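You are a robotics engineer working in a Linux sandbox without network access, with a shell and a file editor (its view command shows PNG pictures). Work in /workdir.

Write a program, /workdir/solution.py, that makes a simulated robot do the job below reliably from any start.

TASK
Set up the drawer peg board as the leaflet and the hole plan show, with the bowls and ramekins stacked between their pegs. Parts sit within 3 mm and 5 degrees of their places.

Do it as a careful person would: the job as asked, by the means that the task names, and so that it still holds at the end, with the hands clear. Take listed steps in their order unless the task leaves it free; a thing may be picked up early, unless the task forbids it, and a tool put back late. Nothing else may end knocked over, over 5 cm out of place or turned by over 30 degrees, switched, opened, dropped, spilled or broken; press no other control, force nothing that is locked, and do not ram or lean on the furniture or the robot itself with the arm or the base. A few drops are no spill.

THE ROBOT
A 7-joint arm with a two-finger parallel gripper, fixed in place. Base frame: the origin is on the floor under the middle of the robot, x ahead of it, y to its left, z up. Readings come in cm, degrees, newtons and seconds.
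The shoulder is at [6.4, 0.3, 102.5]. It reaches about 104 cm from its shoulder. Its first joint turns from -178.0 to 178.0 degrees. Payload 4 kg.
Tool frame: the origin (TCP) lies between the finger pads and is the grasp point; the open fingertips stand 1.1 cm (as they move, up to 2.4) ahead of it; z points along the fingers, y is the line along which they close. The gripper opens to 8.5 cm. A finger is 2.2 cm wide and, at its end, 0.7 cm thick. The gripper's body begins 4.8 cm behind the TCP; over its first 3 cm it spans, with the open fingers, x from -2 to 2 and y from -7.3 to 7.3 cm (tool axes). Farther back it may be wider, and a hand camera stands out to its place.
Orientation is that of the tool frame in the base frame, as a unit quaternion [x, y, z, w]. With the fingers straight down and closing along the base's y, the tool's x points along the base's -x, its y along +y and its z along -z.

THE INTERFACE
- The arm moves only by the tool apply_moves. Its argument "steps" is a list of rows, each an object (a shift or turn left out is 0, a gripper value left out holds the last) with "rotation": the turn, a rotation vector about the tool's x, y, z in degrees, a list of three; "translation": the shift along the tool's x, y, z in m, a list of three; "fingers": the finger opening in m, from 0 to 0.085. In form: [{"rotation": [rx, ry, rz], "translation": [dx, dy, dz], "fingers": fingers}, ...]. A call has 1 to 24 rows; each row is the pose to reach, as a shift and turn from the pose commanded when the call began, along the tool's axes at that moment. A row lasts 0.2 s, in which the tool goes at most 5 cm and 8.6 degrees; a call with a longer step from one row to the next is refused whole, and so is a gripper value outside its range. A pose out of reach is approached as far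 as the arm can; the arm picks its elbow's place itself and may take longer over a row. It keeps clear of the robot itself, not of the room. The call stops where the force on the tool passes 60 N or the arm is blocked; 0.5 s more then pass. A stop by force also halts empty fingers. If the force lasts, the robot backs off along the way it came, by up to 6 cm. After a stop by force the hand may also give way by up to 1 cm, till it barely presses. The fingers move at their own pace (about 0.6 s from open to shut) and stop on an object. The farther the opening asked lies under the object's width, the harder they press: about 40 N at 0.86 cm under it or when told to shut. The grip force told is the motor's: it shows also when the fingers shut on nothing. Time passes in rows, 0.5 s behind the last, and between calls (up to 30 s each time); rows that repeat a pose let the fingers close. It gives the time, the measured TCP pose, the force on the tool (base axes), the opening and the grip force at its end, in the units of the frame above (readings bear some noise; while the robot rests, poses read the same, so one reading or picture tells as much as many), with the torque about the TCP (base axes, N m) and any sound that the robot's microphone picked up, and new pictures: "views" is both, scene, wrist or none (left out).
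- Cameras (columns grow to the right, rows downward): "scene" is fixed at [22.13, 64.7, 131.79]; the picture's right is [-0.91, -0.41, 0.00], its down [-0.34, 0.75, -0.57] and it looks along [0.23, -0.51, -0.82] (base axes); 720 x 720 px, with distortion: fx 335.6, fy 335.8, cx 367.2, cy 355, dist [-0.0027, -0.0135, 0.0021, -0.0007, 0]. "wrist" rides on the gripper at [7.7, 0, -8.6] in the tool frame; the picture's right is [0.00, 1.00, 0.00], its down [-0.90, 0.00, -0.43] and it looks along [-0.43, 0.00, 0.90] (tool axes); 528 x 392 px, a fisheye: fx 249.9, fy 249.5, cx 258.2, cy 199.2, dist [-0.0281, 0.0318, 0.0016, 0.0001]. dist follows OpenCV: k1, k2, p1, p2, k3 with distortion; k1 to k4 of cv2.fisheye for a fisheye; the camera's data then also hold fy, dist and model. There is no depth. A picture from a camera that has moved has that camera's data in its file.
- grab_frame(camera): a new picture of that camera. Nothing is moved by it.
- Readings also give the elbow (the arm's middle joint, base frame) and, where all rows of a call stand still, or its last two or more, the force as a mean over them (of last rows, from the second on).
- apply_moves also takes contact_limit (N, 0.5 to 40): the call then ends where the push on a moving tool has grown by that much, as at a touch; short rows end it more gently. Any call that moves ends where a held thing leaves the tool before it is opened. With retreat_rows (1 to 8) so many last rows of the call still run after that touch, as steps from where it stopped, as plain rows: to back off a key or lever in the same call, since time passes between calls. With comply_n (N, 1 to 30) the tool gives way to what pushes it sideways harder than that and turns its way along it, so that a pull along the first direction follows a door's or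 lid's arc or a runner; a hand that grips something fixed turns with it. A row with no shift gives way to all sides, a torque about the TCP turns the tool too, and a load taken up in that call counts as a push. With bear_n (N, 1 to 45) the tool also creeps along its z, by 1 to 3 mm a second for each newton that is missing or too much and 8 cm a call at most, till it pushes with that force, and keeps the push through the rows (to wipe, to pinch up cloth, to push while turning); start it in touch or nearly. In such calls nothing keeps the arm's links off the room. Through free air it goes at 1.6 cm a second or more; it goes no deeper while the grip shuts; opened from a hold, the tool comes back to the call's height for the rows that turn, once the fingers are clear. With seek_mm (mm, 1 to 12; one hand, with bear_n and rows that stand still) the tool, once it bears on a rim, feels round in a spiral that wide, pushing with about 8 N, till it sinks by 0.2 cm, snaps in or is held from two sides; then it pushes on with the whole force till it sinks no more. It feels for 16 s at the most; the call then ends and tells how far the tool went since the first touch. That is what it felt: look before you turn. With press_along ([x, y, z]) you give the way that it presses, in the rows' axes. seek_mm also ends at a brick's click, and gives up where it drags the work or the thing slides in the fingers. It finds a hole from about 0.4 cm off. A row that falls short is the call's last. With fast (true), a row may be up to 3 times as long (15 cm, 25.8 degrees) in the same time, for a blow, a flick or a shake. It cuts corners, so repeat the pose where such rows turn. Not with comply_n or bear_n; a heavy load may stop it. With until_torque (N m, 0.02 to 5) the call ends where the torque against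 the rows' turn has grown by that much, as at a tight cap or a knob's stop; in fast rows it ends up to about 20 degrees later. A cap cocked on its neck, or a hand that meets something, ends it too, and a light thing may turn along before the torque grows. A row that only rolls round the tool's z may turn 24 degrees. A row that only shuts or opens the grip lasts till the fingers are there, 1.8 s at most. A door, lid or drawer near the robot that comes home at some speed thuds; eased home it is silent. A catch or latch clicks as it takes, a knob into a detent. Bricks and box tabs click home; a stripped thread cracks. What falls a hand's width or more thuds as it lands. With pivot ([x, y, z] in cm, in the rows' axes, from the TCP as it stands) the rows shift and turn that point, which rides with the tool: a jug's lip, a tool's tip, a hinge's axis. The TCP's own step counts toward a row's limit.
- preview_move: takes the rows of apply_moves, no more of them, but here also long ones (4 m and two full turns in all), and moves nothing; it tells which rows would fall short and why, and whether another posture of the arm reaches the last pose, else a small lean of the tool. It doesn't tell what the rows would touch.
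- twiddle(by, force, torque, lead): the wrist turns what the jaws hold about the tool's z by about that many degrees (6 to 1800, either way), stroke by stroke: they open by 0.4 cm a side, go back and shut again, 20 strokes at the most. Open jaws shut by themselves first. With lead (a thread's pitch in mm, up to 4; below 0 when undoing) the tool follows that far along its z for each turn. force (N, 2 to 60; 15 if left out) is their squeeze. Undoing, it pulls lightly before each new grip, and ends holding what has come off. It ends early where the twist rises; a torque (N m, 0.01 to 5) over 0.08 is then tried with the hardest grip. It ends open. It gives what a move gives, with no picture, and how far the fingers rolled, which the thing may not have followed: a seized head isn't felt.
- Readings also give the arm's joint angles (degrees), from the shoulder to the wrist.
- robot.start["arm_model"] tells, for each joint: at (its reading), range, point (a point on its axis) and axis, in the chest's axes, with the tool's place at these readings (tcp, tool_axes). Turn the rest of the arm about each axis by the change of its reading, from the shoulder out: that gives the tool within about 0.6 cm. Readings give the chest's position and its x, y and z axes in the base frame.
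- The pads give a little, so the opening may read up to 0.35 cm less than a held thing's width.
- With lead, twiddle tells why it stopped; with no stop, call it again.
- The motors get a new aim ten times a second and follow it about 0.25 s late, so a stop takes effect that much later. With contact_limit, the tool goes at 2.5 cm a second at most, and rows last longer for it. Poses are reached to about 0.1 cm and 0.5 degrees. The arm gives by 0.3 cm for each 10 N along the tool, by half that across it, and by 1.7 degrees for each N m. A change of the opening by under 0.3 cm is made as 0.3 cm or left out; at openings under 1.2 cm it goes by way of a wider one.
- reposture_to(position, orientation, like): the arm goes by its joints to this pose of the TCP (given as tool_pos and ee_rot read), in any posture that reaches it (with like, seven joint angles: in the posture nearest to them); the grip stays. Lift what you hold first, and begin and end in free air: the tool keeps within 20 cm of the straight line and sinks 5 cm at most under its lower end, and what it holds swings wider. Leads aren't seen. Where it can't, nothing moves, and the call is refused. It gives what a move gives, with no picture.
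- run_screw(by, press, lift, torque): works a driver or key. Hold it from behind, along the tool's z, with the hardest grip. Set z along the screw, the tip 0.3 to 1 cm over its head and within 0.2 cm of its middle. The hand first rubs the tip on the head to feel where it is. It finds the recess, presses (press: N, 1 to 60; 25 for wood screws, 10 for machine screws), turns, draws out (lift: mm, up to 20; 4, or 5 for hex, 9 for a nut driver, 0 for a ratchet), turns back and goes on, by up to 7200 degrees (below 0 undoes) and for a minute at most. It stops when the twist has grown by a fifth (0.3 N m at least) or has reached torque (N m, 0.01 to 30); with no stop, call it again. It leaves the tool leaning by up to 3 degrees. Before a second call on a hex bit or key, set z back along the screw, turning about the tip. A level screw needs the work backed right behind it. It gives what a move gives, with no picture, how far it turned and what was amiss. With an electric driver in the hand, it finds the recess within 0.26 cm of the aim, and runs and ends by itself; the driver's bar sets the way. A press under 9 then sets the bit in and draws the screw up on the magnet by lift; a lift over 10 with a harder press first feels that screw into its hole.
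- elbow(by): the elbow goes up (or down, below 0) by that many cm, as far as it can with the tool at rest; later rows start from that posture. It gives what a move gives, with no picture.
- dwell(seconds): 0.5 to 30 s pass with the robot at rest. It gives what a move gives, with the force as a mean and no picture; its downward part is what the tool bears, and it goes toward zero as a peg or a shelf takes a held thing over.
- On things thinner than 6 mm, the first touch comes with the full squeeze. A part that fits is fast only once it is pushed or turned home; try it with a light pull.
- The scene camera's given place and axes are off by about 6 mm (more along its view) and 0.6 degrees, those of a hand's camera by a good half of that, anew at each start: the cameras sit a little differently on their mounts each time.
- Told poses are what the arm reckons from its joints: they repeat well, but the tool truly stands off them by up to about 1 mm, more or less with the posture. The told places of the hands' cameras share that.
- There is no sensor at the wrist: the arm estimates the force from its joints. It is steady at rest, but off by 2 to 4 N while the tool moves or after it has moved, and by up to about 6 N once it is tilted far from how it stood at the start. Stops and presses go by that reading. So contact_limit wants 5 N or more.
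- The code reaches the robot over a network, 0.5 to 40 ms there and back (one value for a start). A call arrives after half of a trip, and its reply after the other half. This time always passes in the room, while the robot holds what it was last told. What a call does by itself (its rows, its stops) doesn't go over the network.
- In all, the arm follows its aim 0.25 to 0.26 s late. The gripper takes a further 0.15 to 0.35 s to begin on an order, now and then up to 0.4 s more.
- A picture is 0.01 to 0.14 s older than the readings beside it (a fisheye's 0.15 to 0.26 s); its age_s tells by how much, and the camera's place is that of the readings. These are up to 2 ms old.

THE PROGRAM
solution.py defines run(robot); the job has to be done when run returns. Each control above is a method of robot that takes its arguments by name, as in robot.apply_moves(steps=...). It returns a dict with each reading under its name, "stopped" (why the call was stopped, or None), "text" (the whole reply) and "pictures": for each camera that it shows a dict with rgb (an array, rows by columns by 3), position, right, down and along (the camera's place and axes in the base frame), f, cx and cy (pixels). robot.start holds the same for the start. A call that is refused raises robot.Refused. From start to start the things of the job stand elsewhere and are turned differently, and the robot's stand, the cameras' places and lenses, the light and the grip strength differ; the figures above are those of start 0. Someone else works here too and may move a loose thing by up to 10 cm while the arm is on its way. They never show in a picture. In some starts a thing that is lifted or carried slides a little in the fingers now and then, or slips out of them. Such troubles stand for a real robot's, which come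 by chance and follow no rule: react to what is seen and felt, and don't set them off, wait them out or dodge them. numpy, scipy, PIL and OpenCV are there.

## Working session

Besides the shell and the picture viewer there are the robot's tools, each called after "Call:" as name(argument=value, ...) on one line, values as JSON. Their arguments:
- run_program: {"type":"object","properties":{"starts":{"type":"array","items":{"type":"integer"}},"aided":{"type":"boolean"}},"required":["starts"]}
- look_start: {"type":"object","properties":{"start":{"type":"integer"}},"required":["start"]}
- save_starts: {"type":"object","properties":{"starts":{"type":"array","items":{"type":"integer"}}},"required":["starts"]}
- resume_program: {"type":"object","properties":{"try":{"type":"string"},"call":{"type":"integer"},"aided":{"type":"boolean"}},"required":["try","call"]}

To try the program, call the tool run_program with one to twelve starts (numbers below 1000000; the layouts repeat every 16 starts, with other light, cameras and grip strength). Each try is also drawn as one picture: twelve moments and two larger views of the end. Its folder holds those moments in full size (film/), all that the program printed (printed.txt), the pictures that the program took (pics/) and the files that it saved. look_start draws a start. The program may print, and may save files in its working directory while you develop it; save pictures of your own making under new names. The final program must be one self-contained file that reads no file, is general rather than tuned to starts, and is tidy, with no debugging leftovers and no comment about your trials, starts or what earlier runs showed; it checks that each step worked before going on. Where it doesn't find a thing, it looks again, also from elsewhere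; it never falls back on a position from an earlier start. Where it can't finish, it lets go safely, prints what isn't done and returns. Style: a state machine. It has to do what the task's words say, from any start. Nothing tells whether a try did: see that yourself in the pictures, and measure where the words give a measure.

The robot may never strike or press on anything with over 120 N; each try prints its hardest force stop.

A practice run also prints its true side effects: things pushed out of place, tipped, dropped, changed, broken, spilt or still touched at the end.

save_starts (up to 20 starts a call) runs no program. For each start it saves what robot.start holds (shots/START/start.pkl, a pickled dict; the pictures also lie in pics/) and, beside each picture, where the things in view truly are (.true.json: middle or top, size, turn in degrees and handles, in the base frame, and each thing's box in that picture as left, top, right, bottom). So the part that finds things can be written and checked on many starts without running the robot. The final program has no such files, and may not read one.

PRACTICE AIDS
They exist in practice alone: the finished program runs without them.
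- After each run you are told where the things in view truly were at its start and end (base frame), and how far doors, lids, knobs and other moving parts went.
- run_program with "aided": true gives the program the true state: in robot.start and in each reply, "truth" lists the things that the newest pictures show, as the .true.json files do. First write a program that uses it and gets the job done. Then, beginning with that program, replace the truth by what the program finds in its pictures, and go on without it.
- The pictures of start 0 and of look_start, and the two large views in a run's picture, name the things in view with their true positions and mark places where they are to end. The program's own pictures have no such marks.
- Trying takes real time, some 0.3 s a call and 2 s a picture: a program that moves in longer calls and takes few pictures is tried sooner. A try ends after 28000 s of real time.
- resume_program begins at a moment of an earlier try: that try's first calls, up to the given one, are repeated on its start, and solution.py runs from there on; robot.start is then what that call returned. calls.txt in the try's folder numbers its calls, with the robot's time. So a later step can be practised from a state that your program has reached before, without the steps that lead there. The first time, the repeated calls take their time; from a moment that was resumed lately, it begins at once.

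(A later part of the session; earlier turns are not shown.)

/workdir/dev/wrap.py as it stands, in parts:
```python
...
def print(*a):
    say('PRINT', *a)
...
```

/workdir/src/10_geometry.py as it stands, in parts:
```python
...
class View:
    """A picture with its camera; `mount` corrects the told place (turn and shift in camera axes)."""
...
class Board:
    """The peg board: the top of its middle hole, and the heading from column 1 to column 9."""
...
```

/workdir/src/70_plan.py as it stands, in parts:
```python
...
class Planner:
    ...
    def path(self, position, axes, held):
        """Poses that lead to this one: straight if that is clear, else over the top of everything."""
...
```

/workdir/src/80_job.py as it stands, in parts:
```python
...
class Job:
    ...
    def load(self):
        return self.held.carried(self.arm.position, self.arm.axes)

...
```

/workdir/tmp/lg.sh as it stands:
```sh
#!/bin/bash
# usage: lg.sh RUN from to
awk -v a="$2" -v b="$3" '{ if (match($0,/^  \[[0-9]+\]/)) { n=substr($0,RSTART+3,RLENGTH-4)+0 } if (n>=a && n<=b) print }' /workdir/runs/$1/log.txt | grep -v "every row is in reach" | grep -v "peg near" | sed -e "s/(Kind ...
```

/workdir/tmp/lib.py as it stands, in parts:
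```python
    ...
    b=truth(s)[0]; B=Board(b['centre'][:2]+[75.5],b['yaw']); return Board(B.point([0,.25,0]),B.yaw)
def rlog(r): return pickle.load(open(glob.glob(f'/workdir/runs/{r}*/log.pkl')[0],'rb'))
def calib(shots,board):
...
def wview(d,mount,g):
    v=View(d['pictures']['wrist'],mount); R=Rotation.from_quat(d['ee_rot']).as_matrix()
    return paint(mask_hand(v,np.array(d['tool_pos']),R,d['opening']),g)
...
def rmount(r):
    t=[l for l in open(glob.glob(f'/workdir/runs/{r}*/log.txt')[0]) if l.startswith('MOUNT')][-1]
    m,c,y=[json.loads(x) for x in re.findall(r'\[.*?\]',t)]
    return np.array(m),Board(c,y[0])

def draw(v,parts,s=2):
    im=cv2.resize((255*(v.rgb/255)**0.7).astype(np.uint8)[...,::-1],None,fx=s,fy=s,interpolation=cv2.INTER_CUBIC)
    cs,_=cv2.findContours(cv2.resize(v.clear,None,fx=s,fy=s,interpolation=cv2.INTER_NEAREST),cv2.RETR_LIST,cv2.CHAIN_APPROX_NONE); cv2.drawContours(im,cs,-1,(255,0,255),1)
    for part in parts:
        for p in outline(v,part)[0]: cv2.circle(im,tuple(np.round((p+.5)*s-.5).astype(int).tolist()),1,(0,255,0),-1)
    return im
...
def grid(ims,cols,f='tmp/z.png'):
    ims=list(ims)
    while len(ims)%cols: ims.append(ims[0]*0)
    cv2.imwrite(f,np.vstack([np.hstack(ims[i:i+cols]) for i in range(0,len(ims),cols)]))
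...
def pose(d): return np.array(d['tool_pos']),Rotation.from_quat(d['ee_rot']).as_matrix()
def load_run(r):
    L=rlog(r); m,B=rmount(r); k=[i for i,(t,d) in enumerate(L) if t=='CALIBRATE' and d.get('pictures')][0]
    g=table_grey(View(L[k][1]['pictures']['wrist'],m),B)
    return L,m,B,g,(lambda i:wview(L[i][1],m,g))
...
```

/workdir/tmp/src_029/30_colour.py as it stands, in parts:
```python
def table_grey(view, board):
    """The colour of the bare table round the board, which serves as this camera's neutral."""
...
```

```bash
cd /workdir && cat tmp/t61.py; echo ----; cat tmp/t62.py; tmp/lg.sh 033_start1 306 335 170
```

```text
exec(open('/workdir/tmp/lib.py').read())
out=[]
for r in ('029_start11','029_start0','029_start5'):
    L,m,B,g,V=load_run(r)
    for i,(t,d) in enumerate(L):
        if t=='INSERT' and d.get('pictures'):
            p,R=pose(d)
            if R[2,2]<-0.85: continue
            T=min([x for x in d['truth'] if 'peg' in x['name'] and 'board' not in x['name']],key=lambda x:np.linalg.norm(x['centre']-p))
            if np.linalg.norm(T['centre']-p)>6: continue
            out.append((r,i,{k:d[k] for k in ('pictures','tool_pos','ee_rot','opening')},m,g,T))
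    del L,V
pickle.dump(out,open('tmp/slanted.pkl','wb')); print(len(out))
----
exec(open('/workdir/tmp/lib.py').read())
for r,i,d,m,g,T in pickle.load(open('tmp/slanted.pkl','rb')):
    v=wview(d,m,g); p,R=pose(d)
    up=UP@R; up=R@unit(up*[1,0,1]); c=np.array(T['centre'],float)
    load=Part(PEG,c+4.5*up,up)
    frame=np.column_stack([np.cross(R[:,1],-up),R[:,1],-up])
    s=''
    for spread in ((0,0.1,0.3,1,3,0),(0.1,0.1,0.3,1,3,0)):
        f=fit_part([v],load,spread,frame,load.top-1.6*up,0.4)
        s+=f" {(f.middle-0.5*f.up-c)@frame} lean {f.lean:.1f} {f.shares[0]}"
    print(r[4:],i,round(np.degrees(np.arccos(-R[2,2]))),T['tilt'],s)
  [307] n=4 t=606.7 p=[29.78, 50.48, 91.31] F=[-0.7, 1.4, 0.2] op=1.95 q=[50, 41, -16, 75, 0, 64, 93]   
  [308] n=3 t=608.0 p=[30.96, 45.57, 92.25] F=[0.4, 1.8, -0.3] op=1.95 q=[62, 33, -8, 85, 16, 60, 81]   
  [309] n=3 t=609.1 p=[32.23, 40.53, 93.28] F=[1.5, 2.2, 0.2] op=1.95 q=[77, 30, 1, 97, 36, 60, 64]   
  [310] n=8 t=611.2 p=[33.66, 34.74, 94.29] F=[0.0, 0.8, 0.9] op=1.95 q=[93, 34, 11, 110, 55, 64, 42] PIC  
   board 17 21 [ 0.02 -0.01 -0.01] -0.1 0.17
   load [ 0.01  0.07 -0.05] [ 0.32 -1.54 -0.46] [[0.95 1.   0.93]] top [35.41 34.27 95.31] lean 1.64 ['truth-mine [-0.12  0.   -0.11] tilt 0']
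## PROBE ('peg', 'A4')
  [311] n=2 t=612.3 p=[33.69, 34.76, 94.36] F=[0.3, 0.3, 0.8] op=1.95 q=[92, 33, 10, 110, 55, 63, 43]   
  [312] n=21 t=617.0 p=[32.88, 35.26, 84.57] F=[0.2, -0.2, 2.0] op=1.95 q=[93, 46, 10, 111, 59, 56, 29]   
  [313] n=5 t=618.5 p=[32.9, 35.28, 83.98] F=[-0.2, 1.0, 0.5] op=1.95 q=[93, 47, 10, 111, 59, 55, 28]   
  [314] n=3 t=619.7 p=[32.86, 35.28, 83.85] F=[-0.6, 1.1, -0.4] op=1.95 q=[93, 47, 10, 111, 59, 55, 28]   
  [315] n=12 t=621.2 p=[32.85, 35.27, 83.61] F=[-0.4, 1.4, 0.3] op=1.95 q=[93, 47, 10, 111, 59, 55, 28]  stopped in row 5: the force on the tool changed by as much as was
   insert from [0.03 0.02 0.27] depth -0.03 False
   probed -0.03
  [316] n=5 t=622.7 p=[32.82, 35.29, 86.13] F=[-0.7, 1.0, 0.5] op=1.95 q=[92, 44, 9, 111, 58, 57, 31]   
## INSERT ('peg', 'A4')
  [317] n=5 t=624.3 p=[33.63, 34.6, 94.46] F=[-0.3, 1.2, 0.7] op=1.95 q=[90, 33, 8, 110, 56, 64, 42]   
  [318] n=7 t=626.2 p=[33.61, 34.67, 86.82] F=[0.8, 0.4, 0.6] op=1.95 q=[92, 42, 10, 112, 59, 57, 32] PIC  
   board 19 23 [ 0.01 -0.   -0.01] -0.02 0.22
   load [ 0.01 -0.01 -0.04] [-0.04 -1.19  0.03] [[1.   0.4  0.93]] top [35.35 34.19 87.74] lean 1.11 ['truth-mine [-0.14  0.04 -0.04] tilt 2']
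  [319] n=6 t=628.0 p=[33.54, 34.71, 84.58] F=[1.0, 0.7, 1.4] op=1.95 q=[92, 46, 10, 112, 60, 55, 29]   
  [320] n=5 t=629.5 p=[33.55, 34.72, 84.06] F=[-0.1, 0.4, 0.4] op=1.95 q=[92, 46, 10, 112, 60, 54, 28]   
  [321] n=3 t=630.7 p=[33.53, 34.71, 83.82] F=[-0.2, 1.0, 0.7] op=1.95 q=[92, 46, 10, 112, 60, 54, 28]   
  [322] n=12 t=632.6 p=[33.57, 34.68, 83.6] F=[0.8, 2.6, -0.6] op=1.95 q=[92, 47, 10, 112, 60, 54, 27]  stopped in row 7: the force on the tool changed by as much as was 
   insert from [ 0.04 -0.    0.21] depth -0.0 False
   miss depth -0.0
  [323] n=5 t=634.2 p=[33.48, 34.69, 86.09] F=[-0.1, 1.0, 0.9] op=1.95 q=[92, 43, 10, 112, 59, 56, 30]   
## INSERT ('peg', 'A4')
  [324] n=5 t=635.7 p=[33.72, 34.62, 86.87] F=[0.8, 1.4, -0.1] op=1.95 q=[90, 42, 9, 112, 59, 56, 32] PIC  
   board 18 23 [-0.01 -0.    0.  ] -0.02 0.23
   load [-0.   -0.01  0.02] [ 0.04  0.55 -0.04] [[1.  0.1 1. ]] top [35.49 34.11 87.72] lean 0.48 ['truth-mine [-0.15  0.09 -0.02] tilt 4']
  [325] n=6 t=637.5 p=[33.74, 34.69, 84.68] F=[0.6, 1.8, 1.4] op=1.95 q=[90, 45, 9, 112, 60, 55, 30]   
  [326] n=5 t=639.1 p=[33.74, 34.74, 84.08] F=[0.5, 1.5, 0.7] op=1.95 q=[91, 46, 9, 112, 60, 54, 29]   
  [327] n=3 t=640.2 p=[33.7, 34.64, 83.98] F=[0.2, 0.9, 1.4] op=1.95 q=[91, 46, 9, 112, 60, 54, 28]   
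  [328] n=12 t=642.0 p=[33.71, 34.64, 83.64] F=[0.9, 0.7, 3.7] op=1.95 q=[91, 46, 9, 112, 60, 54, 28]  stopped in row 6: the force on the tool changed by as much as was a
   insert from [ 0.   -0.03  0.29] depth 0.05 False
   miss depth 0.05
  [329] n=5 t=643.5 p=[33.69, 34.68, 86.12] F=[-0.4, 0.2, 0.8] op=1.95 q=[90, 43, 9, 112, 59, 56, 31]   
## INSERT ('peg', 'A4')
  [330] n=5 t=645.0 p=[33.69, 34.65, 86.77] F=[-0.6, 1.0, -0.5] op=1.95 q=[90, 42, 9, 112, 59, 57, 32] PIC  
   board 18 23 [ 0.01 -0.   -0.  ] 0.02 0.24
   load [-0.   -0.02  0.02] [-0.16  0.52  0.22] [[1.  0.2 1. ]] top [35.46 34.12 87.65] lean 0.37 ['truth-mine [-0.13  0.06  0.05] tilt 4']
  [331] n=6 t=646.8 p=[33.66, 34.63, 84.65] F=[0.5, 2.0, 1.5] op=1.95 q=[90, 45, 9, 112, 60, 55, 29]   
  [332] n=6 t=648.6 p=[33.68, 34.68, 84.03] F=[1.1, 0.8, 0.9] op=1.95 q=[91, 46, 9, 112, 61, 55, 28]   
  [333] n=13 t=650.8 p=[33.7, 34.65, 83.6] F=[-0.6, 1.5, 1.7] op=1.95 q=[90, 46, 9, 112, 61, 54, 27]  stopped in row 8: the force on the tool changed by as much as was as
   insert from [-0.    0.01  0.37] depth 0.06 False
   miss depth 0.06
  [334] n=5 t=652.3 p=[33.7, 34.7, 86.05] F=[-0.6, 1.8, -1.3] op=1.95 q=[90, 43, 8, 112, 60, 57, 31]   
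## INSERT ('peg', 'A4')
  [335] n=5 t=653.8 p=[33.69, 34.66, 86.77] F=[0.0, 1.9, 1.4] op=1.95 q=[90, 42, 8, 112, 60, 58, 31] PIC  
   board 19 23 [-0.01  0.01  0.  ] -0.01 0.25
   load [-0.    0.04  0.  ] [ 0.1   0.12 -0.13] [[1.  0.1 1. ]] top [35.47 34.17 87.7 ] lean 0.07 ['truth-mine [-0.26  0.12  0.  ] tilt 4']
```

```bash
cd /workdir && cat > tmp/t80.py <<'EOF'
exec(open('/workdir/tmp/lib.py').read())
out=[]
for r in ('029_start11','029_start0','029_start5','029_start3','029_start7','029_start14','033_start1/','033_start4','033_start6','033_start8','033_start12'):
    L,m,B,g,V=load_run(r.rstrip('/') if False else r) if not r.endswith('/') else (None,)*5
    if L is None:
        L=pickle.load(open('/workdir/runs/033_start1/log.pkl','rb'))
        t=[l for l in open('/workdir/runs/033_start1/log.txt') if l.startswith('MOUNT')][-1]
        m,c,y=[json.loads(x) for x in re.findall(r'\[.*?\]',t)]; m=np.array(m); B=Board(c,y[0])
        k=[i for i,(t,d) in enumerate(L) if t=='CALIBRATE' and d.get('pictures')][0]
        g=table_grey(View(L[k][1]['pictures']['wrist'],m),B)
    n=0
    for i,(t,d) in enumerate(L):
        if t in('INSERT','CARRY') and d.get('pictures') and 'truth' in d:
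            p,R=pose(d)
            if R[2,2]<-0.85 or not 1.5<d['opening']<2.4: continue
            T=[x for x in d['truth'] if 'peg' in x['name'] and 'board' not in x['name']]
            if not T: continue
            T=min(T,key=lambda x:np.linalg.norm(x['centre']-p))
            if np.linalg.norm(T['centre']-p)>6 or T['tilt']>30: continue
            out.append((r,i,t,{k:d[k] for k in ('pictures','tool_pos','ee_rot','opening')},m,g,T)); n+=1
    print(r,n); del L
pickle.dump(out,open('tmp/slanted.pkl','wb')); print(len(out)); print(out[0][-1])
EOF
python3 tmp/t80.py
```

```text
029_start11 28
029_start0 26
029_start5 8Traceback (most recent call last):
  File "/workdir/tmp/t80.py", line 4, in <module>
    L,m,B,g,V=load_run(r.rstrip('/') if False else r) if not r.endswith('/') else (None,)*5
              ~~~~~~~~^^^^^^^^^^^^^^^^^^^^^^^^^^^^^^^
  File "<string>", line 50, in load_run
  File "<string>", line 8, in rlog
IndexError: list index out of range
```

```bash
cd /workdir && ls runs/029_start3 runs/033_start*/ | head -60; sed -i "s#runs/{r}\*/log.pkl')\[0\]#runs/{r}/log.pkl')[0]#; s#runs/{r}\*/log.txt')\[0\]#runs/{r}/log.txt')[0]#" tmp/lib.py; df -h . | tail -1
```

```text
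runs/029_start3:
calls.txt
film
film.png
pics
printed.txt
solution.py

runs/033_start1/:
calls.txt
film
film.png
log.pkl
log.txt
pics
printed.txt
solution.py

runs/033_start12/:
calls.txt
film
film.png
log.pkl
log.txt
pics
printed.txt
solution.py

runs/033_start2/:
calls.txt
film
film.png
log.pkl
log.txt
pics
printed.txt
solution.py

runs/033_start4/:
calls.txt
film
film.png
log.pkl
log.txt
pics
printed.txt
solution.py

runs/033_start6/:
calls.txt
film
film.png
log.pkl
log.txt
pics
printed.txt
solution.py

runs/033_start8/:
calls.txt
/dev/vda        252G   13G   69G  17% /
```

```bash
cd /workdir && cat > tmp/t80.py <<'EOF'
exec(open('/workdir/tmp/lib.py').read())
import os
out=[]
for r in ('029_start11','029_start0','029_start5','029_start7','029_start14','033_start1','033_start4','033_start6','033_start8','033_start12'):
    if not os.path.exists(f'runs/{r}/log.pkl'): print('no',r); continue
    L,m,B,g,V=load_run(r)
    n=0
    for i,(t,d) in enumerate(L):
        if t in('INSERT','CARRY') and d.get('pictures') and 'truth' in d:
            p,R=pose(d)
            if R[2,2]<-0.85 or not 1.5<d['opening']<2.4: continue
            T=[x for x in d['truth'] if 'peg' in x['name'] and 'board' not in x['name']]
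            if not T: continue
            T=min(T,key=lambda x:np.linalg.norm(x['centre']-p))
            if np.linalg.norm(T['centre']-p)>6 or T['tilt']>30: continue
            out.append((r,i,t,{k:d[k] for k in ('pictures','tool_pos','ee_rot','opening')},m,g,T)); n+=1
    print(r,n); del L,V
pickle.dump(out,open('tmp/slanted.pkl','wb')); print(len(out)); print(out[0][-1])
EOF
python3 tmp/t80.py; cat runs/029_start3/printed.txt | tail -5
```

```text
029_start11 28
029_start0 26
029_start5 8
   TRUE peg [ 17.1 -15.8  -0.5] tilt 90
   examined [ 16.62 -15.97  -0.46] 90 21 0.86 ['truth-mine [ 0.01 -0.04 -0.07] tilt 90']
   relay to [ 7.5  -0.    0.98]
   examined [ 7.52 -0.06  0.98] 90 180 0.91 ['truth-mine [ 0.08  0.02 -0.02] tilt 90']
   halted: DROPPEDTraceback (most recent call last):
  File "/workdir/tmp/t80.py", line 6, in <module>
    L,m,B,g,V=load_run(r)
              ~~~~~~~~^^^
  File "<string>", line 50, in load_run
  File "<string>", line 8, in rlog
EOFError: Ran out of input
```

```bash
cd /workdir && sed -i 's/    L,m,B,g,V=load_run(r)/    try: L,m,B,g,V=load_run(r)\n    except Exception as e: print(r,"bad",e); continue/' tmp/t80.py && python3 tmp/t80.py
```

```text
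029_start11 28
029_start0 26
029_start5 8
029_start7 bad Ran out of input
029_start14 10
033_start1 43
033_start4 31
033_start6 22
033_start8 53
033_start12 24
245
{'name': 'drawer peg', 'centre': [29.3, 58.6, 90.8], 'size': [2.0, 2.0, 9.0], 'yaw': 157.0, 'tilt': 1, 'foot_top_z': [86.3, 95.4]}
```

```bash
cd /workdir && cat > tmp/t81.py <<'EOF'
exec(open('/workdir/tmp/lib.py').read())
D=pickle.load(open('tmp/slanted.pkl','rb'))
ims=[]
for r,i,t,d,m,g,T in D:
    if (r,i) in (('033_start1',310),('033_start1',318),('033_start1',335),('033_start1',345)) or (r=='033_start1' and 340<i<347):
        v=wview(d,m,g); p,R=pose(d)
        print(r,i,T, np.degrees(np.arccos(-R[2,2])), (np.array(T['centre'])-p)@R)
        im=draw(v,[],2)
        ims.append(im[200:784,228:828])
grid(ims[:4],2)
EOF
python3 tmp/t81.py
```

```text
033_start1 310 {'name': 'drawer peg', 'centre': [35.4, 34.2, 90.7], 'size': [2.0, 2.0, 9.0], 'yaw': 38.0, 'tilt': 0, 'foot_top_z': [86.2, 95.3]} 55.04360948512251 [ 1.9  -0.01  3.55]
033_start1 318 {'name': 'drawer peg', 'centre': [35.3, 34.2, 83.2], 'size': [2.0, 2.0, 9.0], 'yaw': 38.0, 'tilt': 2, 'foot_top_z': [78.7, 87.8]} 53.41906147876622 [1.86 0.01 3.57]
033_start1 335 {'name': 'drawer peg', 'centre': [35.2, 34.3, 83.2], 'size': [2.0, 2.0, 9.0], 'yaw': 37.0, 'tilt': 4, 'foot_top_z': [78.6, 87.8]} 53.42560039300077 [1.94 0.07 3.37]
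033_start1 345 {'name': 'drawer peg', 'centre': [35.2, 34.2, 83.2], 'size': [2.0, 2.0, 9.0], 'yaw': 37.0, 'tilt': 5, 'foot_top_z': [78.6, 87.8]} 54.80889417706547 [1.96 0.05 3.37]
```

View /workdir/tmp/z.png

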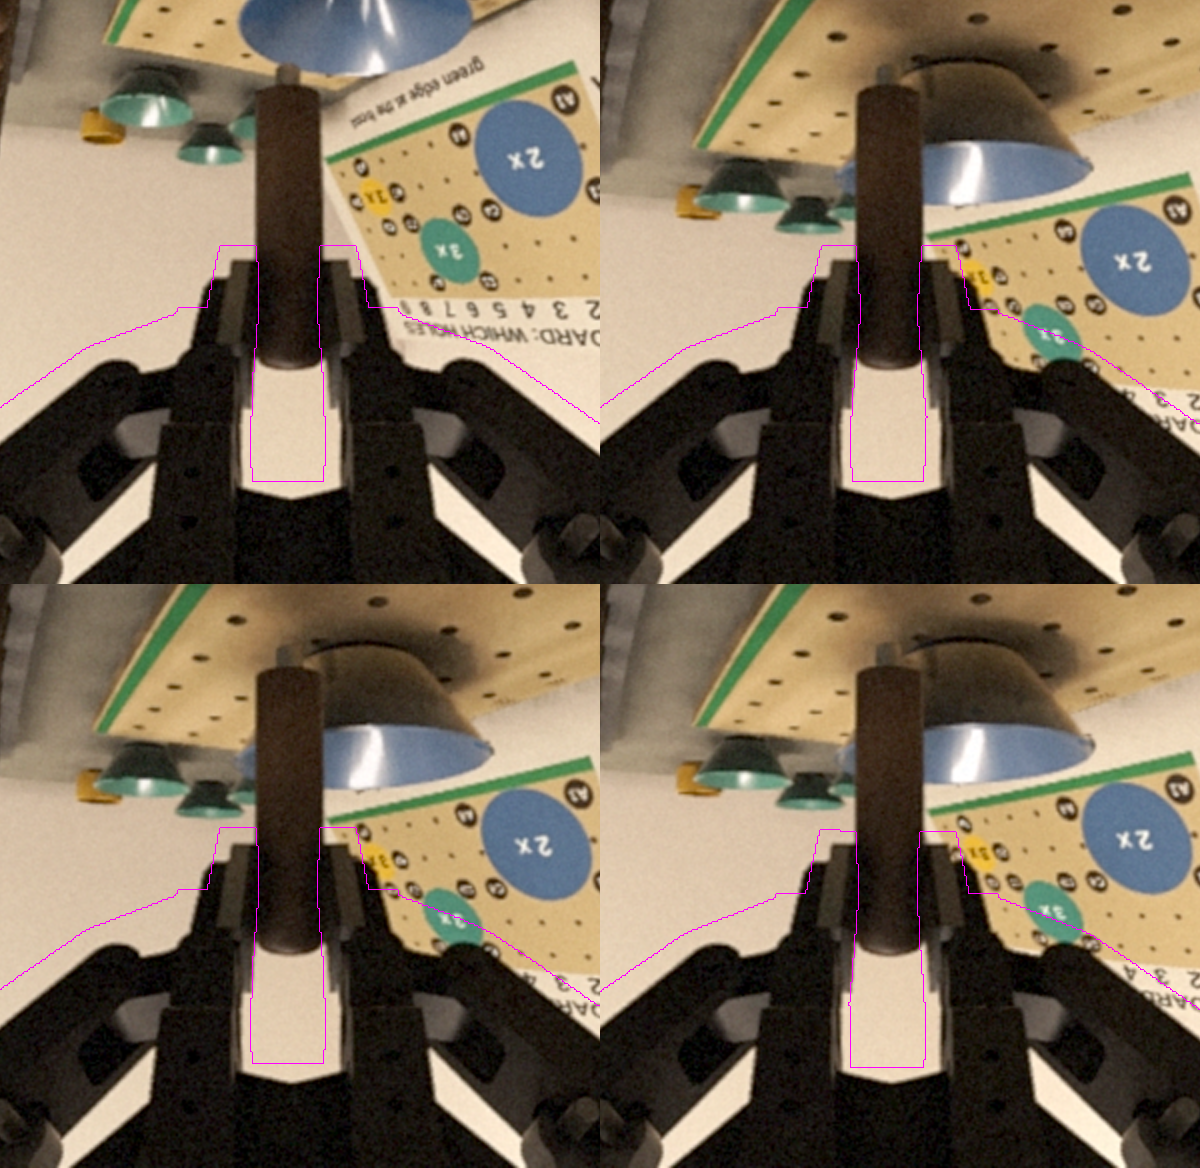

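```bash
cd /workdir && cat > tmp/t82.py <<'EOF'
exec(open('/workdir/tmp/lib.py').read())
D=pickle.load(open('tmp/slanted.pkl','rb'))
last=None; line=''
for r,i,t,d,m,g,T in D:
    p,R=pose(d); pitch=np.degrees(np.arccos(-R[2,2])); c=(np.array(T['centre'])-p)@R
    if t=='CARRY' or last!=r:
        print(line); line=f"{r} {i}: "
    line+=f"{pitch:.1f}/{T['tilt']}({c[0]:.1f},{c[2]:.1f}) "; last=r
print(line)
EOF
python3 tmp/t82.py | cut -c1-260
```

```text
029_start11 90: 33.8/1(1.0,4.2) 33.0/2(1.0,4.2) 
029_start11 185: 33.9/1(1.0,4.3) 34.0/1(1.1,4.3) 
029_start11 303: 39.2/1(1.2,4.1) 37.8/3(1.2,4.1) 37.8/3(1.3,4.1) 37.8/4(1.3,4.1) 38.4/4(1.3,4.0) 
029_start11 416: 37.8/2(1.2,4.1) 37.1/3(1.2,4.1) 37.2/4(1.3,4.0) 38.7/5(1.3,3.9) 39.9/3(1.3,3.9) 39.9/5(1.4,3.8) 41.3/4(1.4,3.9) 41.1/6(1.4,3.7) 42.1/6(1.4,3.8) 43.4/6(1.5,3.7) 43.5/6(1.5,3.7) 44.2/6(1.5,3.7) 
029_start11 523: 55.4/1(1.8,3.5) 53.8/1(1.8,3.4) 
029_start11 682: 55.7/1(1.8,3.5) 54.0/1(1.8,3.5) 53.6/2(1.8,3.5) 53.1/3(1.8,3.5) 53.7/2(1.8,3.5) 
029_start0 117: 33.4/1(1.0,4.3) 32.2/2(0.9,4.2) 31.8/3(1.0,4.2) 
029_start0 201: 73.1/0(0.9,1.4) 79.1/6(1.1,1.3) 68.9/5(1.1,1.3) 72.1/1(1.1,1.3) 72.9/1(1.1,1.3) 64.4/9(1.1,1.3) 70.4/3(1.1,1.3) 
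029_start0 268: 33.6/1(0.9,4.2) 32.9/2(0.9,4.2) 
029_start0 352: 75.6/0(-0.4,1.7) 73.6/2(-0.5,1.7) 
029_start0 477: 39.2/1(1.2,4.1) 37.9/2(1.3,4.1) 
029_start0 568: 39.9/1(1.4,4.0) 40.0/0(1.3,4.0) 
029_start0 661: 39.5/1(1.2,4.1) 38.9/1(1.1,4.1) 
029_start0 755: 34.4/1(0.9,4.2) 33.2/2(0.9,4.3) 
029_start0 847: 56.1/1(1.7,3.5) 54.3/1(1.8,3.5) 
029_start0 1125: 56.0/1(1.8,3.4) 55.6/1(1.9,3.4) 
029_start5 145: 32.9/2(1.0,4.2) 32.6/2(1.0,4.3) 
029_start5 265: 90.0/0(-1.9,1.8) 88.6/1(-1.8,1.7) 
029_start5 361: 34.9/1(1.0,4.2) 33.6/1(1.0,4.2) 
029_start5 472: 45.4/3(1.4,4.1) 42.3/0(1.5,4.1) 
029_start14 89: 74.6/1(-0.1,2.0) 72.7/2(-0.1,2.0) 
029_start14 213: 34.5/1(0.9,4.3) 33.1/2(0.9,4.3) 33.1/2(0.9,4.3) 
029_start14 1963: 38.2/2(0.8,4.4) 37.0/3(0.9,4.4) 37.1/2(0.7,4.4) 
029_start14 2078: 35.2/1(1.2,4.2) 34.2/0(1.1,4.2) 
033_start1 162: 34.9/0(1.1,4.1) 34.4/1(1.1,4.2) 34.0/1(1.1,4.2) 34.0/1(1.1,4.2) 34.2/1(1.1,4.2) 
033_start1 310: 55.0/0(1.9,3.6) 53.4/2(1.9,3.6) 52.4/4(1.9,3.5) 53.0/4(1.8,3.5) 53.4/4(1.9,3.4) 53.4/5(1.9,3.4) 54.8/5(2.0,3.4) 55.9/4(1.9,3.4) 56.5/4(2.0,3.3) 56.4/4(1.9,3.3) 
033_start1 491: 44.9/0(1.6,3.9) 44.9/0(1.5,4.0) 43.1/2(1.5,3.9) 43.1/3(1.5,3.9) 44.4/3(1.6,3.8) 45.8/3(1.7,3.7) 47.2/2(1.6,3.7) 
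033_start1 641: 34.8/0(1.0,4.2) 34.3/1(1.1,4.3) 
033_start1 839: 55.6/1(1.9,3.6) 55.5/0(1.9,3.6) 53.0/2(1.9,3.6) 53.6/3(1.9,3.5) 52.9/5(1.9,3.4) 53.6/6(1.9,3.4) 55.1/5(1.9,3.5) 55.5/6(2.0,3.3) 55.1/7(1.9,3.3) 55.9/6(2.0,3.3) 56.0/9(1.9,3.2) 57.4/9(2.0,3.2) 58.9/8(2.0,3.1) 
033_start1 959: 50.0/0(1.7,3.6) 49.3/1(1.6,3.7) 47.3/3(1.7,3.6) 48.4/1(1.6,3.7) 48.4/1(1.6,3.6) 48.4/1(1.6,3.6) 
033_start4 154: 90.1/1(-3.3,1.7) 90.4/1(-3.4,1.6) 
033_start4 287: 39.5/1(1.2,4.0) 39.0/0(1.2,4.1) 
033_start4 386: 40.7/1(1.3,4.0) 40.2/0(1.3,4.0) 
033_start4 486: 40.1/0(1.3,4.0) 38.9/1(1.2,4.0) 
033_start4 600: 40.3/1(1.2,4.1) 39.5/1(1.3,4.0) 34.6/6(1.3,4.0) 34.7/8(1.3,4.0) 34.9/10(1.3,3.9) 32.8/12(1.4,3.9) 35.4/9(1.4,3.9) 33.4/13(1.4,3.8) 33.0/16(1.5,3.8) 37.7/12(1.5,3.7) 37.7/15(1.5,3.6) 37.7/15(1.5,3.6) 37.5/18(1.7,3.5) 46.8/9(1.6,3.5) 41.0/15(1.6,
033_start4 730: 41.4/1(1.4,4.1) 40.6/0(1.4,4.1) 
033_start6 89: 44.9/1(1.5,3.9) 44.9/0(1.6,3.9) 44.1/1(1.5,3.9) 43.9/1(1.5,3.9) 44.2/0(1.5,3.8) 
033_start6 222: 45.4/0(1.5,4.0) 45.4/0(1.5,3.9) 43.5/2(1.6,3.9) 
033_start6 355: 45.4/0(1.6,3.9) 44.9/0(1.5,3.9) 44.0/1(1.6,3.8) 44.0/1(1.6,3.9) 
033_start6 553: 40.3/0(1.3,4.2) 40.2/0(1.4,4.1) 
033_start6 848: 45.2/0(1.5,3.8) 45.7/1(1.5,3.9) 
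033_start6 950: 40.1/0(1.4,4.1) 40.7/1(1.4,4.1) 39.4/1(1.4,4.0) 38.7/1(1.4,4.0) 38.7/1(1.4,4.1) 38.9/1(1.4,4.0) 
033_start8 113: 35.2/1(1.1,4.3) 34.6/1(1.1,4.2) 34.1/1(1.1,4.2) 34.6/1(1.1,4.2) 
033_start8 279: 34.9/1(1.1,4.2) 34.9/0(1.1,4.2) 
033_start8 374: 34.9/0(1.0,4.1) 34.3/1(1.1,4.1) 
033_start8 499: 35.0/0(1.1,4.2) 34.6/0(1.1,4.2) 33.8/1(1.1,4.2) 34.1/2(1.1,4.2) 34.4/1(1.1,4.1) 
033_start8 723: 39.9/1(1.3,3.9) 40.1/0(1.3,3.9) 40.4/1(1.4,3.8) 40.5/1(1.4,3.8) 40.5/1(1.4,3.8) 40.5/2(1.4,3.8) 40.5/2(1.4,3.8) 40.5/2(1.4,3.8) 40.5/3(1.3,3.8) 40.4/3(1.3,3.8) 40.4/3(1.3,3.8) 40.1/5(1.4,3.8) 40.1/5(1.4,3.8) 52.7/8(1.4,3.8) 52.7/8(1.4,3.7) 47.7
033_start8 907: 34.8/0(1.0,4.2) 35.2/0(1.1,4.1) 34.5/1(1.1,4.1) 33.2/2(1.1,4.1) 34.4/1(1.1,4.1) 34.1/2(1.1,4.2) 34.4/2(1.2,4.2) 32.8/4(1.2,4.2) 33.0/4(1.2,4.2) 32.5/5(1.2,4.2) 35.8/2(1.2,4.1) 32.1/6(1.2,4.2) 34.7/3(1.3,4.2) 35.8/4(1.3,4.1) 36.0/5(1.3,4.0) 
033_start12 114: 34.7/0(1.1,4.2) 34.1/1(1.1,4.2) 34.1/1(1.0,4.2) 33.9/1(1.1,4.1) 33.5/2(1.1,4.2) 
033_start12 228: 35.1/0(1.0,4.3) 34.4/1(1.1,4.2) 33.6/1(1.1,4.2) 33.7/1(1.1,4.2) 33.6/2(1.1,4.2) 
033_start12 425: 34.9/1(1.0,4.2) 33.8/1(1.0,4.3) 33.4/2(1.0,4.2) 33.8/1(1.0,4.2) 
033_start12 576: 50.2/0(1.6,3.7) 48.9/2(1.6,3.7) 48.5/2(1.6,3.6) 48.5/2(1.6,3.7) 48.9/2(1.6,3.7) 
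033_start12 774: 50.1/0(1.6,3.7) 49.2/1(1.6,3.8) 48.8/2(1.6,3.7) 
033_start12 925: 45.2/1(1.5,4.0) 43.7/1(1.4,3.9) 
```

```bash
cd /workdir && ls dev; cat dev/e10.py; grep -n "seek" dev/*.py old/* 2>/dev/null | head; tmp/lg.sh 033_start6 85 125 170
```

```text
base.py
drop.py
e1.py
e10.py
e2.py
e3.py
e4.py
e5.py
e6.py
e7.py
e8.py
e9.py
head.py
wrap.py

def run(robot):
    j=Job(robot); arm=j.arm
    B=Board([46.72892256876089, 54.86216644378416, 75.50291978408178],-38.5857)
    j.room=room=Room(B); room.seated=set(PEG_HOLES)-{'C8'}
    j.planner=Planner(arm,room,np.array([7.7,0,-8.6]))
    def where(tag):
        d=robot.grab_frame(camera='wrist')
        T=[t for t in d['truth'] if t['name']=='drawer peg' and t['tilt']>20]; b=[t for t in d['truth'] if 'board' in t['name']][:1]
        say(tag,'tcp',B.local(arm.position),'op',arm.opening,'F',np.array(arm.reply['wrist_force'])@B.axes,[(B.local(t['centre']),t['tilt'],t['yaw']) for t in T],[B.local(t['centre']) for t in b])
    def start(u,opening,h):
        arm.fingers=opening; axes=hand_axes(B.yaw+90,25)
        p=B.point([u,0.8,h])-axes@[-1.1,0,fingertip_reach(min(opening,1.4))]
        j.travel(p+12*UP,axes); arm.go((p+1.5*UP,axes)); t=arm.bring(np.zeros(3),p,7,0.25); where(f'down {t}')
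    away=B.axes[:,0]
    if VARIANT=='rake':
        start(19.46,3.0,0.15)
        for k in range(3): t=arm.feel(0.9*away,7,0.15); where(f'push {t}')
    if VARIANT=='pinch':
        start(19.46,2.7,0.15); arm.grip(1.25); where('shut')
        for k in range(3): t=arm.feel(0.9*away,9,0.15); where(f'push {t}')
        arm.grip(3.0); where('open')
    if VARIANT=='lift':
        for shut in (1.3,0.9,0.0):
            start(19.46,2.7,0.1); arm.grip(shut); arm.grip(shut); where(f"shut {arm.reply['grasp_force']}")
            try: arm.shift(2*UP,step=0.5)
            except Halted as e: say(e)
            where('lift'); robot.dwell(seconds=3); where('wait'); arm.shift(-2*UP,step=0.5); arm.grip(2.7); arm.shift(10*UP)
    arm.shift(6*UP); where('up'); robot.dwell(seconds=3); where('later')
VARIANT='lift'
dev/e6.py:59:    for k, (off, mode) in enumerate((((0, 0), 'push'), ((0.08, 0), 'feel'), ((0, 0.1), 'feel'), ((-0.13, 0), 'feel'), ((0.25, 0), 'seek'), ((-0.2, 0.25), 'seek'), ((0, 0), 'seek'))):
dev/e6.py:67:        if mode == 'seek':
dev/e6.py:68:            arm.send([(arm.aim, arm.aim_axes)] * 2, bear_n=12, seek_mm=5, press_along=(-UP @ arm.aim_axes).tolist())
  [85] n=4 t=181.3 p=[45.46, 15.51, 79.73] F=[-2.6, 0.1, 1.4] op=1.96 q=[-18, 48, -13, 113, -53, 45, 149]   
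  [86] n=5 t=182.8 p=[45.42, 15.51, 89.98] F=[-1.9, 0.2, 0.3] op=1.96 q=[-18, 34, -12, 111, -47, 56, 136]   
## CARRY ('peg', 'A1')
  [88] n=24 t=188.4 p=[47.76, 19.7, 94.29] F=[-1.3, -0.5, 1.8] op=1.96 q=[13, 43, 17, 80, -41, 92, -17]   
  [89] n=9 t=190.7 p=[48.02, 20.26, 94.62] F=[-1.8, -1.1, 0.4] op=1.96 q=[15, 46, 21, 75, -44, 99, -34] PIC  
   load [ 0.    0.11 -0.  ] [ 0.61 -0.01 -0.61] [[1.   0.67 0.92]] top [46.76 21.43 95.32] lean 1.02 ['truth-mine [ 0.08  0.01 -0.02] tilt 1']
## PROBE ('peg', 'A1')
  [90] n=2 t=191.8 p=[48.03, 20.25, 94.61] F=[-2.3, 0.0, 0.4] op=1.96 q=[16, 46, 21, 75, -44, 99, -35]   
  [91] n=21 t=196.5 p=[47.37, 20.93, 84.74] F=[-1.3, -1.3, 2.1] op=1.96 q=[16, 54, 19, 80, -45, 88, -28]   
  [92] n=5 t=198.0 p=[47.39, 20.93, 84.23] F=[-1.9, 0.4, 1.3] op=1.96 q=[16, 54, 19, 80, -45, 88, -28]   
  [93] n=3 t=199.2 p=[47.33, 20.86, 83.97] F=[-2.3, -0.4, 0.9] op=1.96 q=[15, 54, 19, 80, -45, 88, -27]   
  [94] n=12 t=200.7 p=[47.36, 20.86, 83.81] F=[-1.7, -1.0, 1.2] op=1.96 q=[15, 54, 19, 80, -45, 88, -27]  stopped in row 5: the force on the tool changed by as much as wa
   insert from [ 0.01 -0.07  0.19] depth -0.03 False
   probed -0.03
  [95] n=5 t=202.2 p=[47.29, 20.88, 86.26] F=[-2.3, -0.4, 0.4] op=1.96 q=[15, 52, 19, 80, -45, 89, -29]   
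## INSERT ('peg', 'A1')
  [96] n=5 t=203.7 p=[48.15, 20.42, 94.7] F=[-2.0, -0.3, 0.3] op=1.96 q=[15, 46, 19, 74, -43, 98, -36]   
  [97] n=7 t=205.6 p=[48.13, 20.36, 87.06] F=[-0.9, -1.0, 1.8] op=1.96 q=[15, 52, 19, 78, -44, 91, -30] PIC  
   board 6 8 [-0.04  0.03  0.01] 0.05 0.15
   load [ 0.01  0.01 -0.02] [ 0.01 -0.68 -0.03] [[1.   0.24 0.92]] top [46.88 21.53 87.71] lean 0.68 ['truth-mine [ 0.14 -0.08 -0.01] tilt 0']
  [98] n=6 t=207.5 p=[48.25, 20.21, 84.84] F=[-1.2, -1.5, 1.0] op=1.96 q=[14, 54, 19, 78, -45, 89, -28]   
  [99] n=6 t=209.2 p=[48.22, 20.31, 84.23] F=[-1.0, -1.1, 0.6] op=1.96 q=[14, 55, 19, 78, -45, 89, -28]   
  [100] n=13 t=211.3 p=[48.26, 20.27, 83.81] F=[-1.9, -0.5, 1.3] op=1.96 q=[14, 56, 18, 78, -45, 89, -28]  stopped in row 8: the force on the tool changed by as much as w
   insert from [0.02 0.05 0.4 ] depth 0.01 False
   miss depth 0.01
  [101] n=5 t=212.8 p=[48.23, 20.27, 86.31] F=[-1.7, -1.1, 1.5] op=1.96 q=[14, 53, 19, 78, -44, 90, -30]   
## INSERT ('peg', 'A1')
  [102] n=5 t=214.3 p=[48.17, 20.32, 87.0] F=[-1.6, -0.2, -0.3] op=1.96 q=[15, 52, 19, 78, -44, 90, -30] PIC  
   board 6 8 [-0.06  0.   -0.02] 0.05 0.11
   load [-0.   -0.03 -0.  ] [-0.32  0.    0.31] [[1.   0.5  0.93]] top [46.94 21.51 87.61] lean 0.31 ['truth-mine [0.07 0.01 0.09] tilt 1']
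  [103] n=6 t=216.2 p=[48.23, 20.4, 84.89] F=[-2.4, 0.7, 0.2] op=1.96 q=[14, 54, 18, 78, -44, 89, -29]   
  [104] n=6 t=217.9 p=[48.19, 20.34, 84.26] F=[-1.3, -1.0, 0.5] op=1.96 q=[14, 54, 18, 79, -44, 88, -28]   
  [105] n=13 t=220.0 p=[48.25, 20.31, 83.83] F=[-1.5, 0.0, 2.5] op=1.96 q=[14, 55, 18, 78, -44, 88, -28]  stopped in row 8: the force on the tool changed by as much as wa
   insert from [ 0.04 -0.03  0.39] depth 0.03 False
   miss depth 0.03
  [106] n=5 t=221.5 p=[48.17, 20.39, 86.32] F=[-1.5, -0.9, -0.5] op=1.96 q=[15, 52, 18, 78, -43, 89, -30]   
## INSERT ('peg', 'A1')
  [107] n=5 t=223.0 p=[48.19, 20.29, 87.03] F=[-1.1, -0.5, 0.0] op=1.96 q=[14, 52, 18, 78, -43, 90, -30] PIC  
   board 6 8 [-0.04  0.02 -0.03] 0.0 0.14
   load [-0.   -0.05  0.01] [-0.13  0.2   0.13] [[1.   0.7  0.93]] top [46.99 21.52 87.63] lean 0.48 ['truth-mine [0.08 0.   0.07] tilt 1']
  [108] n=6 t=224.8 p=[48.01, 20.35, 84.85] F=[-1.7, 0.4, 0.7] op=1.96 q=[14, 53, 18, 80, -44, 88, -28]   
  [109] n=5 t=226.3 p=[48.09, 20.36, 84.27] F=[-2.3, -0.4, 0.8] op=1.96 q=[14, 54, 18, 79, -44, 87, -28]   
  [110] n=13 t=228.7 p=[48.11, 20.34, 83.84] F=[-2.7, 0.2, 2.1] op=1.96 q=[14, 54, 17, 79, -44, 87, -28]  stopped in row 9: the force on the tool changed by as much as wa
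   insert from [0.05 0.01 0.39] depth 0.03 False
   miss depth 0.03
  [111] n=5 t=230.2 p=[48.14, 20.33, 86.28] F=[-1.3, -0.3, 0.6] op=1.96 q=[14, 52, 17, 79, -43, 89, -30]   
## INSERT ('peg', 'A1')
  [112] n=5 t=231.7 p=[48.17, 20.27, 86.99] F=[-0.9, 0.2, 0.5] op=1.96 q=[14, 52, 17, 78, -43, 90, -30] PIC  
   board 6 8 [-0.01  0.02 -0.01] 0.05 0.11
   load [ 0.    0.01 -0.01] [ 0.07 -0.26 -0.07] [[1.   0.1  0.93]] top [46.97 21.48 87.6 ] lean 0.09 ['truth-mine [ 0.13 -0.09  0.1 ] tilt 0']
  [113] n=6 t=233.5 p=[47.98, 20.41, 84.89] F=[-2.3, -0.1, 0.8] op=1.96 q=[14, 53, 17, 79, -43, 88, -29]   
  [114] n=6 t=235.2 p=[47.99, 20.41, 84.23] F=[-1.6, -0.4, 1.0] op=1.96 q=[14, 54, 17, 79, -44, 87, -28]   
  [115] n=13 t=238.3 p=[48.02, 20.35, 82.85] F=[-1.5, -1.5, 6.9] op=1.96 q=[13, 56, 16, 79, -44, 86, -27]   
   insert from [-0.02  0.01  0.36] depth 1.01 False
## RELEASE ('peg', 'A1')
  [116] n=2 t=240.1 p=[48.02, 20.34, 82.85] F=[-0.9, -0.6, 0.4] op=3.04 q=[13, 56, 16, 79, -44, 86, -27]   
  [117] n=5 t=241.6 p=[48.04, 20.38, 85.59] F=[-2.0, -1.1, 0.3] op=3.04 q=[13, 53, 16, 79, -43, 88, -29]   
  [118] n=5 t=243.1 p=[48.06, 20.33, 88.98] F=[-2.9, -0.7, 1.1] op=3.04 q=[13, 50, 17, 78, -42, 91, -32] PIC  
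## CHECK_PEG ('peg', 'A1')
   placed A1 [-0.01 -0.03  0.02] 0.17 [1.   0.86 0.95] ['truth-mine [ 0.02 -0.04 -0.  ] tilt 0']
## CHOOSE ('peg', 'A1')
## APPROACH ('peg', 'C1')
  [120] n=14 t=247.6 p=[41.69, 22.47, 87.96] F=[-1.3, -0.4, 0.5] op=3.43 q=[24, 32, 9, 100, -27, 61, 14]   
  [121] n=15 t=251.1 p=[36.02, 24.35, 87.08] F=[-0.1, 0.8, 1.4] op=3.43 q=[40, 24, 2, 113, -1, 43, 31] PIC  
   found [0.03 0.01 0.  ] (array([0.89]), array([36.03, 24.36, 83.42]), ['truth-mine [-0.03  0.04 -0.02] tilt 0'])
## GRASP ('peg', 'C1')
  [122] n=3 t=252.3 p=[36.05, 24.38, 86.31] F=[-1.5, 0.1, 0.8] op=3.43 q=[40, 25, 2, 114, -1, 42, 31]   
  [123] n=9 t=254.6 p=[35.98, 24.33, 82.55] F=[-0.1, 0.1, 1.3] op=3.43 q=[40, 29, 1, 116, -1, 35, 31]   
  [124] n=2 t=256.1 p=[36.06, 24.43, 82.57] F=[0.5, 1.3, 1.8] op=1.96 q=[40, 29, 1, 116, -1, 35, 31]   
  [125] n=4 t=257.4 p=[36.03, 24.36, 84.09] F=[-0.1, 1.4, 0.8] op=1.96 q=[40, 27, 1, 115, -1, 38, 31]   
```

```bash
cd /workdir && sed -n 40,90p dev/e6.py; grep -l "seek" runs/*/solution.py | head; for f in $(grep -l "seek" runs/*/solution.py | head -3); do d=$(dirname $f); echo $d; grep -i -h "seek\|felt\|spiral" $d/printed.txt $d/log.txt 2>/dev/null | cut -c1-420 | head -12; done
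```

```text
    arm.fingers = 3.4
    peg = pegs[5]; hole = board.hole('B5')
    axes = hand_axes(arm.azimuth(peg), 0)
    arm.go((peg + 12 * UP, axes))
    v = look('over', (peg + 4.5 * UP, axes))
    x, sh = fit_peg([v], lambda x: (peg + [x[0], x[1], 0], -UP), np.zeros(2), 1.0)
    top = peg + [x[0], x[1], 0]
    arm.go((top + 2.9 * UP, axes))
    arm.feel(top - 0.8 * UP - arm.position, 8)
    held_top, held_down = (top - arm.position) @ arm.axes, -UP @ arm.axes
    arm.grip(0.0)
    arm.shift(10.3 * UP)
    arm.go((hole + 17.5 * UP, axes))
    def inhand(v):
        def pose(x):
            return arm.position + arm.axes @ (held_top + x[:3]), arm.axes @ spin([x[3], x[4], 0]) @ held_down
        x, sh = fit_peg([v], pose, np.zeros(5), np.array((.3, .1, .3, .02, .05)))
        t, d = pose(x); tip = (t + 9 * d - arm.position) @ arm.axes
        dbg('   held', x[:3], np.degrees(x[3:]), sh, 'tip', tip); return tip
    for k, (off, mode) in enumerate((((0, 0), 'push'), ((0.08, 0), 'feel'), ((0, 0.1), 'feel'), ((-0.13, 0), 'feel'), ((0.25, 0), 'seek'), ((-0.2, 0.25), 'seek'), ((0, 0), 'seek'))):
        v = look('near', (hole + 11.5 * UP, axes)); tip = inhand(v)
        h, px = measure_holes(v, board); b, mis = fit_board(v, board, h, px, True)
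        dbg('   board', len(h), b.centre - board.centre, b.yaw - board.yaw)
        hole = b.hole('B5')
        arm.shift(hole + [*off, 1.0] - arm.position - arm.axes @ tip, settle=2)
        arm.feel(hole + [*off, 0.25] - arm.position - arm.axes @ tip, 12, 0.15)
        dbg('=== ', mode, off, 'tip at', arm.position + arm.axes @ tip - hole)
        if mode == 'seek':
            arm.send([(arm.aim, arm.aim_axes)] * 2, bear_n=12, seek_mm=5, press_along=(-UP @ arm.aim_axes).tolist())
            arm.aim, arm.aim_axes = arm.position, arm.axes
        else:
            arm.feel(-1.7 * UP, 12, 0.15)
        dbg('   tip at', arm.position + arm.axes @ tip - hole)
        if mode == 'push':
            arm.feel(-1.0 * UP, 20, 0.1); dbg('   tip at', arm.position + arm.axes @ tip - hole)
            for _ in range(5):
                arm.shift(0.35 * UP, settle=3); dbg('   tip at', arm.position + arm.axes @ tip - hole)
        arm.shift(2 * UP, step=0.5)
    # let it topple on the board and look at it
    arm.go((hole + [1.5, 1.5, 8.4], axes)); arm.grip(3.4)
    arm.shift(8 * UP)
    for du, f in ((-8, 0), (8, 0)):
        look('lying', (W(du, -8, 22), hand_axes(az + f, 15)))
runs/010_start10/solution.py
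runs/010_start5/solution.py
runs/010_start10
runs/010_start5
===  seek (0.25, 0) tip at [ 0.25 -0.01  0.23]
===  seek (-0.2, 0.25) tip at [-0.15  0.3   0.24]
===  seek (0, 0) tip at [ 0.05 -0.02  0.26]
```

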